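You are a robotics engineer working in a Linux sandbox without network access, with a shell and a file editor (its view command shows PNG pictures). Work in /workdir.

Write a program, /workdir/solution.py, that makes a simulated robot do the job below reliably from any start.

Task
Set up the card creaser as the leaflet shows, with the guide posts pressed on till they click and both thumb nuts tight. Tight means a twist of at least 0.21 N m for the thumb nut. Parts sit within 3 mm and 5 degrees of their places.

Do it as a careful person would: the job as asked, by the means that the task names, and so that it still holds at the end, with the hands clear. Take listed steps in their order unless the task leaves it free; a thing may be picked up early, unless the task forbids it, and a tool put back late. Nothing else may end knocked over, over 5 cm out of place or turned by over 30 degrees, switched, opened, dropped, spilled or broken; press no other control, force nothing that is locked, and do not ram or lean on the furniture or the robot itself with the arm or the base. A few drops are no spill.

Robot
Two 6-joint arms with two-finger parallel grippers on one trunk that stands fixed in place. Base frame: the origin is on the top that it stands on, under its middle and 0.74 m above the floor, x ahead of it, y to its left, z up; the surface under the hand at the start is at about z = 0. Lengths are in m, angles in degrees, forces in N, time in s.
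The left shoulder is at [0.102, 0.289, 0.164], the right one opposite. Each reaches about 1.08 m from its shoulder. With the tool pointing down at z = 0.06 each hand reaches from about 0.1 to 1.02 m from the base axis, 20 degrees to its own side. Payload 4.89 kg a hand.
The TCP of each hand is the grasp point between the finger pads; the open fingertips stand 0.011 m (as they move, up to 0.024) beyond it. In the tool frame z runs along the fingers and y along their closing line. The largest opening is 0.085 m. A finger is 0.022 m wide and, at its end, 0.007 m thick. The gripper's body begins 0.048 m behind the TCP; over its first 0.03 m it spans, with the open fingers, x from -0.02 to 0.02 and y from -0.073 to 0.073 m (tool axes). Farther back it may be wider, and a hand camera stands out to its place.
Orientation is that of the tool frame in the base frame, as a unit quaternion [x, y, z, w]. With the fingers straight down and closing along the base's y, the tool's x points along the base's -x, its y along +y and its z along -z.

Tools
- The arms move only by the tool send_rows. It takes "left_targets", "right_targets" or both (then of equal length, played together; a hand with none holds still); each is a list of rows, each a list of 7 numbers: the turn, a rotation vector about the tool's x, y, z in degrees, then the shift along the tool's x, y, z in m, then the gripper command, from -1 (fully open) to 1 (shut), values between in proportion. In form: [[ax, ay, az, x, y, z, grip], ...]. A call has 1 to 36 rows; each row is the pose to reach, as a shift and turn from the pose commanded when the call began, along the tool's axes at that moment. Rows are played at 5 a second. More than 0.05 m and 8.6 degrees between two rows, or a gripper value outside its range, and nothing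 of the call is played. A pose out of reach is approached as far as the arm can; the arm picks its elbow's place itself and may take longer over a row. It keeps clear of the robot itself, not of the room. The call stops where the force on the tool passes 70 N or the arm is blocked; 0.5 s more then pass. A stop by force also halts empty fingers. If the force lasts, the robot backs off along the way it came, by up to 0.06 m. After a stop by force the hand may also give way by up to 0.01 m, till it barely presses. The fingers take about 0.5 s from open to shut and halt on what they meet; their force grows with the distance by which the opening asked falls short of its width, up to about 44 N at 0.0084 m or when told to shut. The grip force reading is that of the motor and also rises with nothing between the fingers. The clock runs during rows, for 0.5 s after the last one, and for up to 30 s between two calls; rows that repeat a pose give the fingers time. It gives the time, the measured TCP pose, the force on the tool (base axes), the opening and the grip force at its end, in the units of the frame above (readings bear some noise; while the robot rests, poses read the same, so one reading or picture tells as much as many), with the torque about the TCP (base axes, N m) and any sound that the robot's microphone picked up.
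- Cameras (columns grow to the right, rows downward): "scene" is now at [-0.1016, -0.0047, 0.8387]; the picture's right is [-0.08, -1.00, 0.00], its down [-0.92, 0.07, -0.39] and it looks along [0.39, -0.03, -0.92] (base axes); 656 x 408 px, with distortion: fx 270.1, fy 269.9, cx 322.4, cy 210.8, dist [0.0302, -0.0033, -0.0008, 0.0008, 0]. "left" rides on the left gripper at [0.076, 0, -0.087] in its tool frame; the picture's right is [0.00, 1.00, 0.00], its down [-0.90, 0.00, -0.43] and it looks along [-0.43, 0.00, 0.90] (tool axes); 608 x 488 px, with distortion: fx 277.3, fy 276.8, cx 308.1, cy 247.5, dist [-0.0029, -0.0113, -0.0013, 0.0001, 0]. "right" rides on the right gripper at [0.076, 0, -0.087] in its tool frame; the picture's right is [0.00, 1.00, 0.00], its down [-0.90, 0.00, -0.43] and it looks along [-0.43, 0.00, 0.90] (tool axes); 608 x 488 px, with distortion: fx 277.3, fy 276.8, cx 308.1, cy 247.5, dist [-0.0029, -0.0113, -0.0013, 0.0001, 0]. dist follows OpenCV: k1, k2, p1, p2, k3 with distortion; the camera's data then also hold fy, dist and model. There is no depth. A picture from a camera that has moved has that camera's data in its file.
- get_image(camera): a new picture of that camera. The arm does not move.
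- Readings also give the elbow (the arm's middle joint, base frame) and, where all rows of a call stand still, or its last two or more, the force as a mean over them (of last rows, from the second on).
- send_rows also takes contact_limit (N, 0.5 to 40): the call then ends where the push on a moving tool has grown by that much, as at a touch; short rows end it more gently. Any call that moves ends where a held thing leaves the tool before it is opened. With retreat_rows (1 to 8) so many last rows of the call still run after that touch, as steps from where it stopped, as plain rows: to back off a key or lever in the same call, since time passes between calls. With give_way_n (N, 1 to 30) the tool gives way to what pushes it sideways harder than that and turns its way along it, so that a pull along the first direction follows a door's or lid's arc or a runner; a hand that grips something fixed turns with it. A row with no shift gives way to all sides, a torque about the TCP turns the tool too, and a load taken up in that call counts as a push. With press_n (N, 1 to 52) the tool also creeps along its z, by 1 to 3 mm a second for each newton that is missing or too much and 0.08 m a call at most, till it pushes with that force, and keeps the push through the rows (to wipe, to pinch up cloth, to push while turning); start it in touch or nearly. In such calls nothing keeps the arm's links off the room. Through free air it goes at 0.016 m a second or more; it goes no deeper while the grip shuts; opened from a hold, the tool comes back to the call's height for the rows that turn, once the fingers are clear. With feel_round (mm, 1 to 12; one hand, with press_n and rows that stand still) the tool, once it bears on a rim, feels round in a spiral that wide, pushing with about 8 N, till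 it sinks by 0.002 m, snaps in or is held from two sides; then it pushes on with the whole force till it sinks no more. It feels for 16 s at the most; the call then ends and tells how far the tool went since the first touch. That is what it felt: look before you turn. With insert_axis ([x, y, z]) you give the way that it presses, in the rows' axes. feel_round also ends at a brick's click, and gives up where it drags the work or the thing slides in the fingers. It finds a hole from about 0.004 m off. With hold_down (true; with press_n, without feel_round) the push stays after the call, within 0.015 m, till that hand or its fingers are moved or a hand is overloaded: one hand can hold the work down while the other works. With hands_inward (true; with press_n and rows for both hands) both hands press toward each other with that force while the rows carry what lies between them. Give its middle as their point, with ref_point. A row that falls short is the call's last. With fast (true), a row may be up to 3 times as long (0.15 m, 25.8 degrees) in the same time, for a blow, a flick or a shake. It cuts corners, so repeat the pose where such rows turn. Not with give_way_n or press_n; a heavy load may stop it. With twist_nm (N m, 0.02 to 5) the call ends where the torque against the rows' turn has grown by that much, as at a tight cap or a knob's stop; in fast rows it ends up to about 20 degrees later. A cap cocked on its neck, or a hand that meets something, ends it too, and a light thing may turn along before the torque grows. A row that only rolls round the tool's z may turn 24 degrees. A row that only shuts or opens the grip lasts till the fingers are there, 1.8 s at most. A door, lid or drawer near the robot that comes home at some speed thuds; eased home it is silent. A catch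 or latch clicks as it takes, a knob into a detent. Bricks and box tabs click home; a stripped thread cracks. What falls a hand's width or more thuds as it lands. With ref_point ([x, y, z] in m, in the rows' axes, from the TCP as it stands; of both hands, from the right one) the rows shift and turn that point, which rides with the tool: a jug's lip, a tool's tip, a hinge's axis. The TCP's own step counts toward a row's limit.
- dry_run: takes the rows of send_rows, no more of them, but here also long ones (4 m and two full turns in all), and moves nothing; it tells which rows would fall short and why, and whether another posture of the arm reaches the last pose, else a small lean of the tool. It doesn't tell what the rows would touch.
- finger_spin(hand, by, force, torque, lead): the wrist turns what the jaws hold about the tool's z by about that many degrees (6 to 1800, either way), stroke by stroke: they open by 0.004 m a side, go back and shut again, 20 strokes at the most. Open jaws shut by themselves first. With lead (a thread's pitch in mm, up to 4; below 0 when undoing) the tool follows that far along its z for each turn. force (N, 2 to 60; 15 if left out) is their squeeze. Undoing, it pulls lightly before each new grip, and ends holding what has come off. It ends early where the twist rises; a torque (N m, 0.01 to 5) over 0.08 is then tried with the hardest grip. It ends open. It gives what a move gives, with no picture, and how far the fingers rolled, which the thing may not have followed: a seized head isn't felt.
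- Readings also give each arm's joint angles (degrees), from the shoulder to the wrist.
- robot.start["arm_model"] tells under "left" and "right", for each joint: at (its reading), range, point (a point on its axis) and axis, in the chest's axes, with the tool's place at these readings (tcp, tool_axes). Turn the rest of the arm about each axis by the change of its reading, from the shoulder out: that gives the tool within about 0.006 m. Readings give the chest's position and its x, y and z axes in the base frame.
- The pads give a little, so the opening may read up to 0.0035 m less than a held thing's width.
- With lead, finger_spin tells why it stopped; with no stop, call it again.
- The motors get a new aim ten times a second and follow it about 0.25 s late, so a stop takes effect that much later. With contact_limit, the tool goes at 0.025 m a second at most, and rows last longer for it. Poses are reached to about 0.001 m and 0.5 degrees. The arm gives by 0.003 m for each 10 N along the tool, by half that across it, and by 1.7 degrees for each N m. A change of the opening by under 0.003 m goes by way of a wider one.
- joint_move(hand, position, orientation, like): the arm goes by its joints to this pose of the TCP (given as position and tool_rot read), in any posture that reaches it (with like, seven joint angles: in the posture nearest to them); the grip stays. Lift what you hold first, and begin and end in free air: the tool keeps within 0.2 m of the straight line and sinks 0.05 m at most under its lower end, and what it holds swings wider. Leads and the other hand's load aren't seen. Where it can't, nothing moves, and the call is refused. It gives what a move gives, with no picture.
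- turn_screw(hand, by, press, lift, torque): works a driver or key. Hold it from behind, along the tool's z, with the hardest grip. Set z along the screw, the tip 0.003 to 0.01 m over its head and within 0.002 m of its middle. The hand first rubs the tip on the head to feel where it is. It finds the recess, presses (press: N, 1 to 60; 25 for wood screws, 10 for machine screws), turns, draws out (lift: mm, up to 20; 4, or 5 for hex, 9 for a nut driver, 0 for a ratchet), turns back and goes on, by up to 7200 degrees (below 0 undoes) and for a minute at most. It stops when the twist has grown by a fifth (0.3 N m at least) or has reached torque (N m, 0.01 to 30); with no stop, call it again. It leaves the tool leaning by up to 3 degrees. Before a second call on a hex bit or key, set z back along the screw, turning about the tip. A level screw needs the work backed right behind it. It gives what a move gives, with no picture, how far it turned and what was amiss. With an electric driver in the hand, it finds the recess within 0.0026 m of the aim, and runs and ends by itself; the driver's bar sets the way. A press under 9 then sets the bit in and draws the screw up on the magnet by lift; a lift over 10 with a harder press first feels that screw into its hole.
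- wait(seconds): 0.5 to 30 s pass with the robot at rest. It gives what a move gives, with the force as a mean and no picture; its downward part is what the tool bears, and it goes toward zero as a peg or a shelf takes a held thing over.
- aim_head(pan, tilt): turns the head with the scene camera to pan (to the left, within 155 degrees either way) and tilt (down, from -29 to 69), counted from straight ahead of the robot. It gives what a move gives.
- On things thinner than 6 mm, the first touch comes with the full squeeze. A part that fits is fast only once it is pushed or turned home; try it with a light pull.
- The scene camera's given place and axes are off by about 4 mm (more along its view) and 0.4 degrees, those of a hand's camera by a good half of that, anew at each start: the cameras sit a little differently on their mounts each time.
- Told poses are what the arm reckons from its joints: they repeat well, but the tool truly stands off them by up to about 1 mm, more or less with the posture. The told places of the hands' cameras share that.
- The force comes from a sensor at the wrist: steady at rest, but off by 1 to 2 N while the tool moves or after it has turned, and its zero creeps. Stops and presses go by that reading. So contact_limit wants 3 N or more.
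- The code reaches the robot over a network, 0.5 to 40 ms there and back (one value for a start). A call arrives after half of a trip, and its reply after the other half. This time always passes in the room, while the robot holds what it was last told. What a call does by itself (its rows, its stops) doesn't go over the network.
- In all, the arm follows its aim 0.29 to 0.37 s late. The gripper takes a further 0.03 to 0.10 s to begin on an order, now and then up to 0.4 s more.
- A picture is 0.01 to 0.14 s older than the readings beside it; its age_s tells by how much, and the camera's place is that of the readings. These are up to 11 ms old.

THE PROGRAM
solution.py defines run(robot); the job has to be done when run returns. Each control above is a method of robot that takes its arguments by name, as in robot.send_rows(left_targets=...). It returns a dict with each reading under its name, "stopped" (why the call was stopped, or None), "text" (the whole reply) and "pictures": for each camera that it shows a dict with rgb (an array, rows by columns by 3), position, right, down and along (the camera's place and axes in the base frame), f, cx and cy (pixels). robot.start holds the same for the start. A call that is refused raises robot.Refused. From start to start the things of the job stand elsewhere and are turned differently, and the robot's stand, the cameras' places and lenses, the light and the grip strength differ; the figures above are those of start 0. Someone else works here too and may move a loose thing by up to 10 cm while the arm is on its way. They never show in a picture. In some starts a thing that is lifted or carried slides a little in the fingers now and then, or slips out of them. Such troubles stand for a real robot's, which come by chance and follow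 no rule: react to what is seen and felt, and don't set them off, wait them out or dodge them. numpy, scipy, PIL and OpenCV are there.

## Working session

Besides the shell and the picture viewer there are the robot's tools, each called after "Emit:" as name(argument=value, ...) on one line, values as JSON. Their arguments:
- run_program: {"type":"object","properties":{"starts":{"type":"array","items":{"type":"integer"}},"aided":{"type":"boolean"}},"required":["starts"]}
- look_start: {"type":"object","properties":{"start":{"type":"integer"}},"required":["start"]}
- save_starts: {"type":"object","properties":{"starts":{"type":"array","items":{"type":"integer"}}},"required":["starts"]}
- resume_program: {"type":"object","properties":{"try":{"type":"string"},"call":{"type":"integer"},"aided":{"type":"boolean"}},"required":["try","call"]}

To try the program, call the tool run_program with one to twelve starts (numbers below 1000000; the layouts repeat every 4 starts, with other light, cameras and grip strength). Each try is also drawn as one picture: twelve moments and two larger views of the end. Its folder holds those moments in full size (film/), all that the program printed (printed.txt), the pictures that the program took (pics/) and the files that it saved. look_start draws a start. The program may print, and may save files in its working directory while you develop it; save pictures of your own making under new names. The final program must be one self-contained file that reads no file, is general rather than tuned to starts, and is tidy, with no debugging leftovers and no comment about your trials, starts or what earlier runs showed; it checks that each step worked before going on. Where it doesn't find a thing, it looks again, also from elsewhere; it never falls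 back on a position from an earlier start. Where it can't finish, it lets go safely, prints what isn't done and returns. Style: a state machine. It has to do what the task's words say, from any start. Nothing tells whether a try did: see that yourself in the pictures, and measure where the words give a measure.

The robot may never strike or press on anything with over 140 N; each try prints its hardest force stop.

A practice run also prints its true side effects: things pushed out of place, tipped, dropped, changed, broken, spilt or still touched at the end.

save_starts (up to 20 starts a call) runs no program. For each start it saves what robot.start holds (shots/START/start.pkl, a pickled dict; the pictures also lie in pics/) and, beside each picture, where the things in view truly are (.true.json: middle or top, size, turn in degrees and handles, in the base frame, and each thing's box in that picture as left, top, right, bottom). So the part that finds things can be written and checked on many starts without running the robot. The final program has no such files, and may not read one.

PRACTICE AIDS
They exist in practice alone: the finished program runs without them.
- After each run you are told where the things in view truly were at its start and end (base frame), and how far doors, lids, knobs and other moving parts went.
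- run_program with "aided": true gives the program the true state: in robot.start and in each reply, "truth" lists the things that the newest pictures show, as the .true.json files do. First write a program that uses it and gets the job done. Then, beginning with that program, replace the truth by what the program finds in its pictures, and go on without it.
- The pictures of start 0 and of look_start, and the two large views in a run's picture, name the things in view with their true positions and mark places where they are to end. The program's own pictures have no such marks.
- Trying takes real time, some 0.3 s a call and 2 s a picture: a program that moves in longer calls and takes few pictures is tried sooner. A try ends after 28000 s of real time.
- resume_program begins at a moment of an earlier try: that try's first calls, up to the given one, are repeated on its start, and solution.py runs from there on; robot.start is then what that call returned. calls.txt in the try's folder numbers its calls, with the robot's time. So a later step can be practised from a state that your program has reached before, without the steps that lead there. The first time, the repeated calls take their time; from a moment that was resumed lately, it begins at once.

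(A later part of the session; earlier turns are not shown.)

View /workdir/v/a.png

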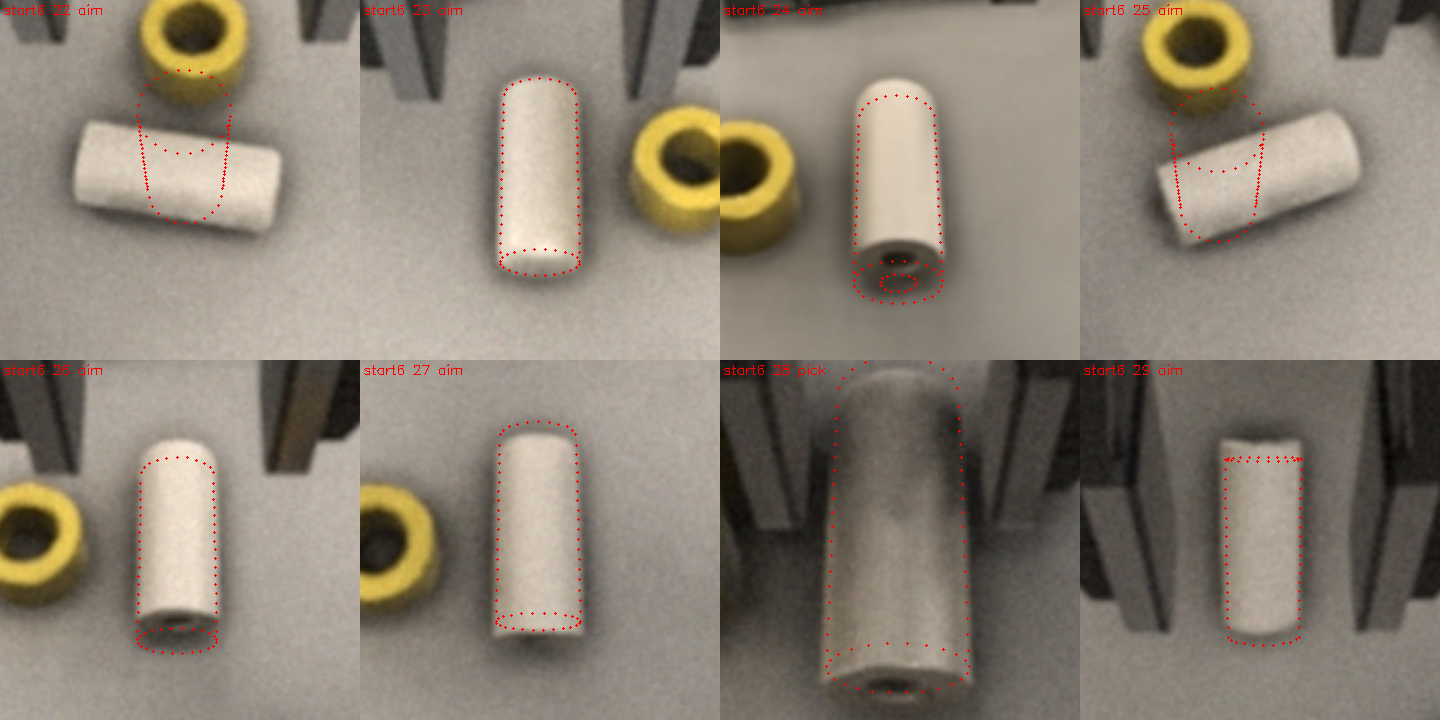

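```bash
cd /workdir && wc -l src/*.py && cat src/10_shapes.py src/20_things.py
```

```text
  160 src/10_shapes.py
  188 src/20_things.py
  127 src/30_view.py
  216 src/40_find.py
  204 src/50_arm.py
   93 src/60_table.py
   51 src/65_grasp.py
  506 src/70_job.py
 1545 total
"""Sets up the card creaser: posts, card guide, spacers, wheels, bridge bar and thumb nuts.

Things are found by fitting edge models to the pictures of the hand cameras, which are calibrated
on the base plate. Lengths are in metres and angles in degrees.
"""
from dataclasses import dataclass, field
from functools import lru_cache
from itertools import combinations, product

import cv2
import numpy as np
from scipy.ndimage import maximum_filter
from scipy.spatial.transform import Rotation as Rot

UP = np.array([0.0, 0.0, 1.0])


# ---------------------------------------------------------------- geometry

def vec(*values):
    return np.array(values, float)


def turn(axis, angle):
    return Rot.from_euler(axis, angle, degrees=True)


def wrap(angle, period=360.0):
    return (angle + period / 2) % period - period / 2


def heading(direction):
    return float(np.degrees(np.arctan2(direction[1], direction[0])))


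def gap(a, b):
    """Distance between two points as seen from above."""
    return float(np.hypot(a[0] - b[0], a[1] - b[1]))


def best_first(costed):
    return [item for _, item in sorted(costed, key=lambda entry: entry[0])]


@dataclass
class Pose:
    at: np.ndarray
    rot: Rot = field(default_factory=Rot.identity)

    def __call__(self, points):
        return self.rot.apply(points) + self.at

    def __mul__(self, other):
        return Pose(self(other.at), self.rot * other.rot)

    def inv(self):
        return Pose(-self.rot.inv().apply(self.at), self.rot.inv())

    def moved(self, shift):
        return Pose(self.at + shift, self.rot)

    def nudged(self, step):
        """Shifted by step[:3] and turned about its own origin by the rotation vector step[3:]."""
        return Pose(self.at + step[:3], Rot.from_rotvec(step[3:]) * self.rot)

    @property
    def yaw(self):
        return heading(self.rot.apply([1, 0, 0]))

    @property
    def tilt(self):
        return float(np.degrees(np.arccos(np.clip(self.rot.apply(UP)[2], -1, 1))))


# ---------------------------------------------------------------- edge models
# An edge is an array of rows [point (3), tangent (3), weight]; edges(eye) gives those seen from eye.

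EDGE_STEP = 0.0025


def line_edge(start, end, weight):
    length = np.linalg.norm(end - start)
    count = int(round(length / EDGE_STEP)) - 1
    if count < 1:
        return np.zeros((0, 7))
    points = start + np.outer(np.arange(1, count + 1) / (count + 1), end - start)
    return np.c_[points, np.tile([*(end - start) / length, weight], (count, 1))]


def arc_edge(centre, radius, weight, middle=0.0, half=np.pi):
    count = int(2 * half * max(radius, 0.006) / EDGE_STEP)
    a = middle + half * ((2 * np.arange(count) + 1) / max(count, 1) - 1)
    c, s, o = np.cos(a), np.sin(a), np.zeros(count)
    return np.c_[centre + radius * np.c_[c, s, o], -s, c, o, o + weight]


@dataclass
class Cylinder:
    radius: float
    low: float
    high: float
    bores: tuple = (0.0, 0.0)
    xy: tuple = (0.0, 0.0)
    weights: tuple = (1.0, 0.7, 0.4)    # the face in view, the flanks, the rim of the other face

    def edges(self, eye):
        face, flank, rim = self.weights
        middle = np.radians(heading(eye[:2] - self.xy))
        half = np.arccos(min(1.0, self.radius / max(gap(eye, self.xy), 1e-9)))
        found = []
        for z, bore, seen in zip((self.low, self.high), self.bores, (eye[2] < self.low, eye[2] > self.high)):
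            centre = vec(*self.xy, z)
            if seen:
                found += [arc_edge(centre, r, face) for r in (self.radius, bore) if r]
            else:
                found.append(arc_edge(centre, self.radius, rim, middle, half))
        for a in (middle - half, middle + half) if half > 0.5 else ():
            xy = self.xy + self.radius * vec(np.cos(a), np.sin(a))
            found.append(line_edge(vec(*xy, self.low), vec(*xy, self.high), flank))
        return np.vstack(found)


@dataclass
class Prism:
    corners: list                       # convex, counterclockwise
    low: float
    high: float
    holes: tuple = ()                   # (x, y, radius)
    weights: tuple = (1.0, 0.4, 0.3)    # the face in view, the upright edges, the rim of the other face

    def edges(self, eye):
        face, flank, rim = self.weights
        starts = np.array(self.corners, float)
        ends = np.roll(starts, -1, axis=0)
        facing = ((eye[:2] - starts) * (ends - starts)[:, ::-1] * [1, -1]).sum(1) > 0
        found = []
        for z, seen in ((self.low, eye[2] < self.low), (self.high, eye[2] > self.high)):
            found += [line_edge(vec(*a, z), vec(*b, z), face if seen else rim)
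                      for a, b, front in zip(starts, ends, facing) if seen or front]
            found += [arc_edge(vec(x, y, z), r, face) for x, y, r in self.holes if seen]
        found += [line_edge(vec(*a, self.low), vec(*a, self.high), flank)
                  for a, front in zip(starts, facing | np.roll(facing, 1)) if front]
        return np.vstack(found)


def rectangle(x, y):
    return [(x, -y), (x, y), (-x, y), (-x, -y)]


BY_SHADE, BY_COLOUR = vec(1.0, 0.25, 0.3), vec(0.45, 1.0, 0.7)


@dataclass
class Model:
    solids: list
    gains: np.ndarray                   # how much brightness, red-green and yellow-blue count for its edges

    def edges(self, eye):
        found = np.vstack([solid.edges(eye) for solid in self.solids])
        return found[found[:, 6] > 0]


# ---------------------------------------------------------------- the gripper

FULL_OPENING = 0.0852


def fingertip(opening):
    """How far the fingertips stand beyond the TCP; they swing on links."""
    return 0.0235 - 0.0572 * (1 - np.sqrt(1 - ((opening / 2 - 0.007) / 0.0572) ** 2))


def slab(x, *profile):
    """Corners of a convex body in the tool frame: a profile of (y, z) points drawn out between two x."""
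    return np.array([(xi, y, z) for xi in x for y, z in profile])


def finger_blocks(opening):
    y, z = opening / 2, fingertip(opening)
    side = [slab((-0.011, 0.011), (y, z), (y + 0.007, z), (y + 0.013, z - 0.022), (y + 0.013, z - 0.038), (y, z - 0.038)),
            slab((-0.0137, 0.0137), (y + 0.007, z - 0.038), (y + 0.018, z - 0.036), (y + 0.036, z - 0.05),
                 (0.073, -0.075), (0.06, -0.09), (0.02, -0.09)),
            slab((-0.02, 0.02), (y + 0.001, z - 0.043), (y + 0.013, z - 0.038), (0.02, -0.085), (0.006, -0.085))]
    palm = slab((-0.02, 0.014), (-0.04, -0.052), (0.04, -0.052), (0.04, -0.09), (-0.04, -0.09))
    return side + [block * [1, -1, 1] for block in side] + [palm]


@lru_cache(maxsize=32)
def hand_points(opening):
    """Points all over the hand, with its camera and the wrist behind it, in the tool frame."""
    boxes = [((-0.038, 0.038), 0.038, -0.084, -0.16), ((-0.054, -0.03), 0.017, -0.083, -0.122),
             ((0.038, 0.098), 0.014, -0.083, -0.118), ((-0.05, 0.05), 0.05, -0.17, -0.32)]
    blocks = finger_blocks(opening) + [slab(x, (-y, near), (y, near), (y, far), (-y, far)) for x, y, near, far in boxes]
    return np.vstack([np.linspace(a, b, int(np.linalg.norm(b - a) / 0.007) + 2)
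                      for block in blocks for a, b in combinations(block, 2)])


def tool_turn(yaw, lean=0.0):
    """Fingers down; at yaw 0 they close along y, with the camera on the robot's side. lean lowers the camera."""
    return turn("z", yaw) * turn("y", 180 - lean)


@dataclass
class Column:
    """An obstacle: a rectangle with rounded corners that reaches from the table up to top."""
    place: Pose
    half: tuple
    radius: float
    top: float

    def distance(self, points):
        outside = np.maximum(np.abs(self.place.inv()(points)[:, :2]) - self.half, 0)
        return float(np.maximum(np.linalg.norm(outside, axis=1) - self.radius, points[:, 2] - self.top).min())


def pillar(xy, radius, top):
    return Column(Pose(vec(*xy[:2], 0)), (0, 0), radius, top)


def clearance(points, columns):
    middle, extent = points.mean(0), np.ptp(points[:, :2], axis=0).max()
    near = [c for c in columns if gap(c.place.at, middle) < extent + max(c.half) + c.radius + 0.1]
    return min([column.distance(points) for column in near], default=1.0)


# ---------------------------------------------------------------- the creaser and its parts
# The plate's frame has its origin on the table and y toward the amber dot.

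PLATE_HALF, PLATE_TOP = 0.08, 0.014
SHAFT_Y, SHAFT_RADIUS, SHOULDER, STUD_TOP = 0.0255, 0.008, 0.165, 0.191
DOT_Y, PIN_TOP = 0.064, 0.026
SCREWS = rectangle(0.0659, 0.0659)
POST_PINS, GUIDE_PINS = [(0.056, -0.0106), (0.056, 0.0106)], [(-0.056, -0.018), (-0.056, 0.018)]
PLATE = Model([Prism(rectangle(PLATE_HALF, PLATE_HALF), 0, PLATE_TOP, ((0, DOT_Y, 0.007), (0, -DOT_Y, 0.007)), (0.5, 0, 0))]
              + [Cylinder(0.006, PLATE_TOP, 0.02, xy=xy, weights=(1, 0, 0)) for xy in SCREWS], BY_COLOUR)
SHAFTS = Model([Cylinder(radius, low, high, xy=(0, y), weights=(1, 0.6, 0)) for y in (SHAFT_Y, -SHAFT_Y)
                for radius, low, high in ((SHAFT_RADIUS, 0.11, 0.1643), (0.004, 0.175, 0.1895))], BY_COLOUR)


@dataclass(eq=False)
class Kind:
    """A kind of part. It stands on z = 0 of its own frame, with its length along x."""
    name: str
    model: Model
    size: tuple
    grip: float                         # height of the fingertips over its underside
    hue: tuple                          # bounds on red-green and yellow-blue, each over brightness
    shade: tuple = (0.0, 9.0)           # bounds on its brightness over the table's
    bore: float = 0.0
    sure: float = 0.78                  # the agreement of edges at which it counts as seen
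    underside: Model = None             # what shows on top when it stands on its head; None if both ends are alike

    @property
    def round(self):
        return self.size[0] == self.size[1]

    @property
    def height(self):
        return self.size[2]

    @property
    def middle(self):
        return UP * self.height / 2

    def skin(self):
        """Points just inside the material, to read its colour at."""
        if self.round:
            ring = arc_edge(np.zeros(3), (self.size[0] / 2 + self.bore) / 2, 1)[:, :2]
        else:
            ring = np.array(list(product((-0.42, -0.3, 0.3, 0.42), (-0.25, 0.25)))) * self.size[:2]
        return np.array([(*xy, z * self.height) for xy in ring for z in (0.05, 0.95)])

    def corners(self):
        """Points whose hull holds the part."""
        ring = arc_edge(np.zeros(3), self.size[0] / 2, 1)[:, :2] if self.round else rectangle(*np.divide(self.size[:2], 2))
        return np.array([(*xy, z) for xy in ring for z in (0, self.height)])

    def resting(self, rot):
        """The pose in which it rests on the table, turned by rot, with its middle over the origin."""
        return Pose(vec(*-rot.apply(self.middle)[:2], -rot.apply(self.corners())[:, 2].min()), rot)

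    def postures(self, fallen):
        """How it may rest, each with the yaws that look different."""
        ends = (0, 180) if fallen and self.underside else (0,)
        found = [(turn("x", end), [0] if self.round else range(0, 180, 6)) for end in ends]
        if fallen:
            found += [(turn(axis, 90), range(0, 180 * len(ends), 8)) for axis in ("y" if self.round else "yx")]
        return [(self.resting(rot), yaws) for rot, yaws in found]

    def flipped(self, pose):
        return pose * Pose(UP * self.height, turn("x", 180))


def rings(radius, *places):
    return Model([Cylinder(radius, 0, 0, xy=xy, weights=(1, 0, 0)) for xy in places], BY_SHADE)


def spacer(name, height, grip, hue):
    model = Model([Cylinder(0.014, 0, height, (0.0085, 0.0085))], BY_COLOUR)
    return Kind(name, model, (0.028, 0.028, height), grip, hue, bore=0.0085)


NEUTRAL = ((-0.12, 0.12), (-0.3, 0.3))
GREEN = ((-0.9, -0.15), (-0.35, 0.35))
GLOSSY_GREEN = ((-0.9, -0.07), (-0.35, 0.35))
GUIDE_JAW = [(0.028, -0.012), (0.028, 0.012), (0.007, 0.012), (0.001, 0.002), (0.001, -0.002), (0.007, -0.012)]

RED = spacer("red spacer", 0.037, 0.024, ((0.45, 3.0), (0.0, 1.5)))
BLUE = spacer("blue spacer", 0.068, 0.048, ((-0.9, -0.1), (-2.0, -0.35)))
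YELLOW = spacer("yellow spacer", 0.018, 0.002, ((-0.1, 0.27), (0.3, 1.0)))
RIDGED = Kind("ridged wheel", Model([Cylinder(0.023, 0, 0.014, (0.009, 0.009), weights=(1, 0, 0)),
                                     Cylinder(0.025, 0.0065, 0.0075, weights=(0, 0, 0.3))], BY_COLOUR),
              (0.05, 0.05, 0.014), 0.002, ((0.05, 0.6), (0.5, 1.5)), bore=0.009, sure=0.62)
GROOVED = Kind("grooved wheel", Model([Cylinder(0.0247, 0, 0.014, (0.0092, 0.0092))], BY_SHADE),
               (0.05, 0.05, 0.014), 0.002, NEUTRAL, (0.0, 0.75), bore=0.009, sure=0.72)
POST = Kind("guide post", Model([Cylinder(0.0098, 0, 0.047, (0.004, 0), weights=(1, 1, 0.5))], BY_SHADE),
            (0.02, 0.02, 0.048), 0.022, NEUTRAL, (0.8, 1.9), bore=0.003, sure=0.54, underside=rings(0.004, (0, 0)))
NUT = Kind("thumb nut", Model([Cylinder(0.0145, 0.005, 0.017, (0, 0.0045))], BY_SHADE),
           (0.03, 0.03, 0.017), 0.004, NEUTRAL, (0.3, 2.2), bore=0.0045, sure=0.58, underside=rings(0.009, (0, 0)))
GUIDE = Kind("card guide", Model([Prism([(s * x, s * y) for x, y in GUIDE_JAW], 0, 0.045, weights=(1, 0.3, 0.2))
                                  for s in (1, -1)], BY_SHADE), (0.056, 0.024, 0.045), 0.019, NEUTRAL, (0.9, 9.0),
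             sure=0.5, underside=rings(0.0035, (0.018, 0), (-0.018, 0)))
BAR = Kind("bridge bar", Model([Prism(rectangle(0.05, 0.014), 0, 0.012, ((SHAFT_Y, 0, 0.0046), (-SHAFT_Y, 0, 0.0046)))],
                               BY_COLOUR), (0.1, 0.028, 0.012), 0.0015, GREEN)
KINDS = (POST, GUIDE, RED, RIDGED, GROOVED, BLUE, YELLOW, BAR, NUT)


@dataclass
class Step:
    kind: Kind
    seat: Pose                          # where the part belongs, in the plate's frame

    def __str__(self):
        y = self.seat.at[1]
        return self.kind.name + ("" if y == 0 else " on the amber side" if y > 0 else " on the black side")


def leaflet_steps():
    """The order of the leaflet. Within a pair, the side last worked on comes first."""
    across = turn("z", -90)
    steps = [Step(POST, Pose(vec(*pin, PLATE_TOP))) for pin in POST_PINS]
    steps.append(Step(GUIDE, Pose(vec(*np.mean(GUIDE_PINS, axis=0), PLATE_TOP), across)))
    level, order = PLATE_TOP, 1
    for pair in ((RED, RED), (RIDGED, GROOVED), (BLUE, BLUE), (RIDGED, GROOVED), (YELLOW, YELLOW)):
        steps += [Step(kind, Pose(vec(0, y, level))) for kind, y in zip(pair, (SHAFT_Y, -SHAFT_Y))][::order]
        level, order = level + pair[0].height, -order
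    steps.append(Step(BAR, Pose(vec(0, 0, SHOULDER), across)))
    return steps + [Step(NUT, Pose(vec(0, y, SHOULDER + BAR.height))) for y in (SHAFT_Y, -SHAFT_Y)]
```

```bash
cd /workdir && cat src/30_view.py
```

```text
# ---------------------------------------------------------------- pictures

CAMERA_MOUNT = Pose(vec(0.0757, 0.0, -0.0863), Rot.from_euler("xyz", [-25.5, 0, 90], degrees=True))
TONES = np.float32([[1 / 3, 1 / 3, 1 / 3], [1, -1, 0], [0.5, 0.5, -1]])


def slopes_of(image):
    return [cv2.Sobel(image, cv2.CV_32F, i, 1 - i, scale=1 / 8) for i in (1, 0)]


class View:
    """One picture and the pose of its camera. A hand camera's pose is taken from the tool's."""

    def __init__(self, picture, tcp=None, mount=CAMERA_MOUNT, opening=0.0):
        self.lens = [picture["f"], picture.get("fy", picture["f"]), picture["cx"], picture["cy"]]
        self.dist = list(picture.get("dist", [0.0] * 5))
        self.image = cv2.GaussianBlur(np.asarray(picture["rgb"], np.float32), (0, 0), 0.8)
        self.tones = self.image @ TONES.T
        self.dx, self.dy = slopes_of(self.tones)
        self.grain = np.percentile(np.hypot(self.dx, self.dy), 40, axis=(0, 1))
        self.free = np.ones(self.image.shape[:2], np.float32)       # where edges may be looked for
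        self.bare = self.free.copy()                                # where the table's colour may be read
        axes = Rot.from_matrix(np.array([picture["right"], picture["down"], picture["along"]]).T)
        self.camera = Pose(np.array(picture["position"], float), axes)
        if tcp is not None:
            self.tool = Pose(tcp, axes * CAMERA_MOUNT.rot.inv())
            self.camera = self.tool * mount
            for block in finger_blocks(opening):
                self.cover(self.tool(block))

    def cover(self, corners, mask=None):
        """Marks what a convex body hides as not to be looked at."""
        if self.camera.inv()(corners)[:, 2].min() > 0.005:
            hull = cv2.convexHull(np.round(self.project(corners)).astype(np.int32))
            cv2.fillConvexPoly(self.free if mask is None else mask, hull, 0.0)

    def project(self, points, camera=None):
        q = (camera or self.camera).inv()(np.reshape(points, (-1, 3)))
        x, y = np.clip(q[:, :2] / np.maximum(q[:, 2:], 1e-4), -1.7, 1.7).T
        k1, k2, p1, p2, k3 = self.dist
        r2 = x * x + y * y
        gain = 1 + r2 * (k1 + r2 * (k2 + r2 * k3))
        u = x * gain + 2 * p1 * x * y + p2 * (r2 + 2 * x * x)
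        v = y * gain + 2 * p2 * x * y + p1 * (r2 + 2 * y * y)
        return np.c_[u, v] * self.lens[:2] + self.lens[2:]

    @staticmethod
    def sample(image, uv):
        uv = np.asarray(uv, np.float32)
        grid = uv if uv.ndim == 3 else uv[:, None]
        values = cv2.remap(image, np.ascontiguousarray(grid), None, cv2.INTER_LINEAR)
        return values if uv.ndim == 3 else values[:, 0]

    def from_above(self, xs, ys, z):
        """The picture laid flat on the level z, with rows along y, and where it is valid."""
        x, y = np.meshgrid(xs, ys)
        uv = self.project(np.dstack([x, y, np.full_like(x, z)])).reshape(*x.shape, 2)
        return self.sample(self.tones, uv), self.sample(self.free, uv) > 0.99

    def trace(self, model, pose):
        """The model's edge points in view: their places on the model, pixels, normals and weights."""
        edges = model.edges(pose.inv()(self.camera.at))
        uv = self.project(pose(edges[:, :3]))
        along = self.project(pose(edges[:, :3] + 0.001 * edges[:, 3:6])) - uv
        normals = along[:, ::-1] * [1, -1] / np.maximum(np.linalg.norm(along, axis=1, keepdims=True), 1e-9)
        return edges[:, :3], uv, normals, edges[:, 6] * (self.sample(self.free, uv) > 0.99), edges[:, 6].sum()

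    def noise_floor(self, model, tones):
        return 1.5 * np.linalg.norm(self.grain * model.gains) + 0.007 * tones[..., 0]

    def edge_profiles(self, model, uv, normals, offsets):
        """The contrast across each edge point at the offsets, and how edge-like it is, from -1 to 1."""
        grid = uv[:, None] + offsets[None, :, None] * normals[:, None]
        dx, dy = self.sample(self.dx, grid) * model.gains, self.sample(self.dy, grid) * model.gains
        nx, ny = normals.T[:, :, None, None]
        across, along = ((dx * nx + dy * ny) ** 2).sum(2), ((dy * nx - dx * ny) ** 2).sum(2)
        floor = self.noise_floor(model, self.sample(self.tones, grid))
        return np.sqrt(across), (across - 2 * along) / (across + 2 * along + floor ** 2)

    def match(self, model, pose, reach):
        """Pairs the model's edge points with edges of the picture within reach pixels."""
        points, uv, normals, weights, _ = self.trace(model, pose)
        offsets = np.arange(-reach, reach + 0.1, 0.5)
        contrast, likeness = self.edge_profiles(model, uv, normals, offsets)
        before, here, after = contrast[:, :-2], contrast[:, 1:-1], contrast[:, 2:]
        merit = ((here >= before) & (here > after)) * here * np.maximum(likeness[:, 1:-1], 0)
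        merit = merit * np.exp(-(offsets[1:-1] / reach) ** 2)
        pick = np.arange(len(uv)), merit.argmax(1)
        shift = 0.25 * (before - after)[pick] / np.minimum((before - 2 * here + after)[pick], -1e-6)
        found = uv + (offsets[1:-1][pick[1]] + np.clip(shift, -0.5, 0.5))[:, None] * normals
        weights = weights * (self.sample(self.free, found) > 0.99)
        return points, found, normals, weights * np.maximum(likeness[:, 1:-1][pick], 0) * (merit[pick] > 0)

    def agreement(self, model, pose):
        """How well the picture bears out the model's edges, up to 1, and the share of them in view."""
        _, uv, normals, weights, total = self.trace(model, pose)
        likeness = self.edge_profiles(model, uv, normals, vec(-0.7, 0, 0.7))[1].max(1)
        return float(likeness @ weights / max(weights.sum(), 1e-6)), float(weights.sum() / total)


def solve(misfit, weights, spread, tolerance):
    """Robust least squares near zero for misfit(step), each unknown held back by its spread."""
    base = misfit(np.zeros(len(spread)))
    slopes = np.zeros((len(base), len(spread)))
    for i in np.flatnonzero(spread):
        slopes[:, i] = (misfit(np.eye(len(spread))[i] * 1e-4) - base) * spread[i] / 1e-4
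    step = np.zeros(len(spread))
    for _ in range(6):
        trust = weights / (1 + ((base + slopes @ step) / tolerance) ** 2)
        step = -np.linalg.solve(slopes.T @ (slopes * trust[:, None]) + np.eye(len(spread)), slopes.T @ (base * trust))
    return step * spread


def fit(view, model, pose, spread, frame=None, reaches=(5, 3, 2, 2)):
    """Moves a model onto its edges in a view. spread frees its six motions in the frame's axes."""
    axes = (frame or Rot.identity()).as_matrix()
    for reach in reaches:
        points, found, normals, weights = view.match(model, pose, reach)

        def stepped(step):
            return pose.nudged(np.r_[axes @ step[:3], axes @ step[3:]])

        pose = stepped(solve(lambda step: ((view.project(stepped(step)(points)) - found) * normals).sum(1),
                             weights, np.array(spread, float), reach / 4))
    return pose
```

```bash
cd /workdir && cat src/40_find.py
```

```text
# ---------------------------------------------------------------- finding things

GRID = 0.0015


@dataclass(eq=False)
class Sighting:
    kind: Kind
    pose: Pose
    score: float
    range: float = 0.0

    @property
    def centre(self):
        return self.pose(self.kind.middle)

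    @property
    def axis(self):
        return self.pose.rot.apply(UP)

    @property
    def sure(self):
        return self.kind.sure if self.pose.tilt < 10 else min(self.kind.sure, 0.66)


def likely_poses(view, model, rest, yaws, area, count):
    """Where in the area the model, lying as rest says and turned by one of the yaws, best suits the edges."""
    edges = model.edges(rest.inv()(UP * 50))
    points, tangents = rest(edges[:, :3]), rest.rot.apply(edges[:, 3:6])
    level = float(np.median(points[:, 2]))
    reach = int(np.abs(points[:, :2]).max() * 1.42 / GRID) + 3
    xs, ys = (np.arange(low - reach * GRID, high + reach * GRID, GRID) for low, high in area)
    flat, valid = view.from_above(xs, ys, level)
    dx, dy = (slope * np.float32(model.gains) for slope in slopes_of(flat))
    valid = cv2.erode(valid.astype(np.float32), np.ones((3, 3)))
    norm = valid / ((dx * dx + dy * dy).sum(2) + (0.7 * view.noise_floor(model, flat)) ** 2)
    lie = [np.float32(part.sum(2) * norm) for part in (dy * dy - dx * dx, -2 * dx * dy)]
    best, best_yaw = np.full(valid.shape, -1.0), np.zeros(valid.shape)
    for yaw in yaws:
        where = np.round(turn("z", yaw).apply(points)[:, 1::-1] / GRID).astype(int) + reach
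        twice = 2 * (np.arctan2(tangents[:, 1], tangents[:, 0]) + np.radians(yaw))
        total = 0
        for image, wave in zip(lie, (np.cos(twice), np.sin(twice))):
            kernel = np.zeros((2 * reach + 1,) * 2, np.float32)
            np.add.at(kernel, tuple(where.T), wave * edges[:, 6] / edges[:, 6].sum())
            total = total + cv2.filter2D(image, -1, cv2.GaussianBlur(kernel, (0, 0), 0.6))
        best_yaw[total > best] = yaw
        best = np.maximum(best, total)
    best[:reach] = best[-reach:] = best[:, :reach] = best[:, -reach:] = -1
    peaks = np.argwhere((best == maximum_filter(best, 9)) & (best > 0.22))
    peaks = sorted(map(tuple, peaks), key=lambda peak: -best[peak])[:count]
    return [Pose(vec(xs[j], ys[i], 0), turn("z", best_yaw[i, j])) * rest for i, j in peaks]


def colour_of(view, points):
    uv = view.project(points)
    uv = uv[view.sample(view.free, uv) > 0.99]
    return np.median(view.sample(view.image, uv), axis=0) + 1 if len(uv) else np.ones(3)


def table_colour(view, centre, radius):
    for margins in ((0.012, 0.03, 0.05), (0.08, 0.11)):
        points = np.vstack([arc_edge(vec(*centre[:2], 0), radius + margin, 1)[:, :3] for margin in margins])
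        bare = view.sample(view.bare, view.project(points)) > 0.99
        if bare.mean() > 0.3:
            break
    return colour_of(view, points[bare] if bare.any() else points)


def tone(colour, white):
    """Brightness over that of white, and red-green and yellow-blue over brightness."""
    shade, red, yellow = TONES @ (colour / white)
    return shade, red / shade, yellow / shade


def within(values, bounds):
    return all(low <= value <= high for value, (low, high) in zip(values, bounds))


def tone_of(view, kind, pose):
    skin = pose(kind.skin())
    white = table_colour(view, pose(kind.middle), max(kind.size) / 2)
    return tone(colour_of(view, skin[skin[:, 2] >= skin[:, 2].mean()]), white)


def has_colour(view, kind, pose):
    return within(tone_of(view, kind, pose), (kind.shade, *kind.hue))


def square(centre, half):
    return [(c - half, c + half) for c in centre[:2]]


def fit_resting(view, kind, pose):
    """Fits a part that rests on the table to the view, from a pose near its own."""
    spins = not (kind.round and (pose.tilt < 10 or pose.tilt > 170))
    return fit(view, kind.model, pose, [0.003, 0.003, 0, 0, 0, 0.1 * spins], reaches=(3, 2, 2))


def judge(view, kind, pose):
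    """Rates the guess that such a part rests about there, by its edges and its colour."""
    pose = fit_resting(view, kind, pose)
    score, share = view.agreement(kind.model, pose)
    plausible = share > 0.55 and has_colour(view, kind, pose)
    return Sighting(kind, pose, score * plausible * min(1.0, 0.55 + 0.6 * share),
                    float(np.linalg.norm(view.camera.at - pose.at)))


def overlap(view, a, b):
    """Whether two sightings claim much the same pixels, or some of the same table."""
    def shared(outline):
        hulls = [cv2.convexHull(np.float32(outline(part.pose(part.kind.corners())))) for part in (a, b)]
        return cv2.intersectConvexConvex(*hulls)[0] / min(map(cv2.contourArea, hulls))

    return shared(view.project) > 0.55 or shared(lambda corners: 1000 * corners[:, :2]) > 0.15


def is_same(a, b):
    """Whether two sightings put the same kind at much the same place and in the same posture, but for its ends."""
    return a.kind is b.kind and gap(a.centre, b.centre) < 0.012 and abs(a.axis @ b.axis) > 0.9


def right_way_up(view, part, earlier):
    """Tells a part's ends apart by the one toward the camera; where that doesn't show, as it was seen earlier."""
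    def facing(pose):
        eye = pose.inv()(view.camera.at)
        return -eye[2] / np.linalg.norm(eye)

    kind = part.kind
    toward, away = sorted((part.pose, kind.flipped(part.pose)), key=facing, reverse=True)
    if kind.underside and facing(toward) > 0.4:
        mark = fit(view, kind.underside, fit_resting(view, kind, toward), [0.002, 0.002, 0.0005, 0, 0, 0], reaches=(4, 3, 2))
        pose = toward if view.agreement(kind.underside, mark)[0] > 0.5 else away
    elif any(is_same(old, part) and old.axis @ part.axis < 0 for old in earlier):
        pose = kind.flipped(part.pose)
    else:
        return part
    return Sighting(kind, fit_resting(view, kind, pose), part.score, part.range)


def is_borne(pose, kind, level, plate, fallen):
    """Whether there is something under a part at that level; one that fell may lean on the plate's edge."""
    inside = PLATE_HALF - np.abs(plate.inv()(pose(kind.middle))[:2]).max()
    return inside > -0.005 if level else inside < (0.005 if fallen else -0.006)


def find_parts(view, kinds, area, plate, fallen):
    """All guesses at parts of these kinds in the area; fallen kinds may lie any way, and on the plate too."""
    found = []
    for kind in kinds:
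        for (rest, yaws), level in product(kind.postures(kind in fallen), (0, PLATE_TOP) if kind in fallen else (0,)):
            poses = [pose for pose in likely_poses(view, kind.model, rest.moved(UP * level), yaws, area, 40)
                     if is_borne(pose, kind, level, plate, kind in fallen) and has_colour(view, kind, pose)]
            found += [judge(view, kind, pose) for pose in poses[:10]]
    return found


def is_seated(view, kind, seat):
    pose = fit(view, kind.model, seat, [0.0004, 0.0004, 0.002, 0, 0, 0 if kind.round else 0.03], reaches=(2, 2))
    score, share = view.agreement(kind.model, pose)
    enough = 0.12 if kind is GROOVED else 0.35      # the black wheel stands out little from the plate
    return score > enough and share > 0.7 and np.linalg.norm(pose.at - seat.at) < 0.004


def find_plate(view, area):
    """The plate's pose, turned by its amber dot; None where the view doesn't show it."""
    best, best_score = None, 0.3
    face = np.array([(x, y, PLATE_TOP) for x, y in rectangle(0.04, 0.055) + rectangle(0.068, 0.045)])
    for rough in likely_poses(view, PLATE, Pose(np.zeros(3)), range(0, 180, 4), area, 6):
        white = table_colour(view, rough.at, 1.3 * PLATE_HALF)
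        turns = [rough * Pose(np.zeros(3), turn("z", 90 * k)) for k in range(4)]
        amber = [tone(colour_of(view, pose(vec(0, DOT_Y, PLATE_TOP))), white)[2] for pose in turns]
        pose = fit(view, PLATE, turns[int(np.argmax(amber))], [0.005, 0.005, 0, 0, 0, 0.05])
        score = view.agreement(PLATE, pose)[0]
        if score > best_score and max(amber) > 0.25 and within(tone(colour_of(view, pose(face)), white)[1:], GLOSSY_GREEN):
            best, best_score = pose, score
    return best


def calibrate(views, plate):
    """The plate's pose and the camera's mount that together explain views taken with the hand turned."""
    mount = CAMERA_MOUNT
    spread = np.r_[0.01, 0.01, 0, 0, 0, 0.1, [0.003] * 3, [0.002] * 3]
    for reach, models in [(r, [PLATE]) for r in (10, 6, 3)] + [(r, [PLATE, SHAFTS]) for r in (5, 3, 2, 2)]:
        matches = [(view, *view.match(model, plate, reach)) for view in views for model in models]

        def misfit(step):
            return np.concatenate([
                ((view.project(plate.nudged(step[:6])(points), view.tool * mount.nudged(step[6:])) - found) * normals).sum(1)
                for view, points, found, normals, _ in matches])

        step = solve(misfit, np.concatenate([match[-1] for match in matches]), spread, reach / 4)
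        plate, mount = plate.nudged(step[:6]), mount.nudged(step[6:])
        for view in views:
            view.camera = view.tool * mount
    return plate, mount


def find_held(view, kind, expected):
    """A held part's pose in the tool frame. It counts as sunk, or as swung, only where that suits the picture better."""
    def best_fit(xs, zs, spread):
        poses = [fit(view, kind.model, view.tool * expected.moved(vec(x, 0, z)), spread, view.tool.rot, (4, 3, 2, 2))
                 for x, z in product(xs, zs)]
        pose = max(poses, key=lambda pose: view.agreement(kind.model, pose)[0])
        return view.agreement(kind.model, pose)[0], view.tool.inv() * pose

    score, held = best_fit([0], [0], [0.002, 0.0003, 0, 0, 0, 0])
    sunk_score, sunk = best_fit([0], (0.002, 0.005, 0.008, 0.012), [0, 0.0003, 0.003, 0, 0, 0])
    if sunk_score > score + (-0.05 if held.at[0] > expected.at[0] + 0.001 else 0.1):
        score, held = sunk_score, sunk
    swung_score, swung = best_fit((-0.005, 0, 0.005), (-0.003, 0.002, 0.007), [0.003, 0.0003, 0.003, 0, 0.08, 0])
    if swung_score > max(score + 0.2, 0.8 * kind.sure):
        return swung
    return held if score > 0.4 * kind.sure else expected
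```

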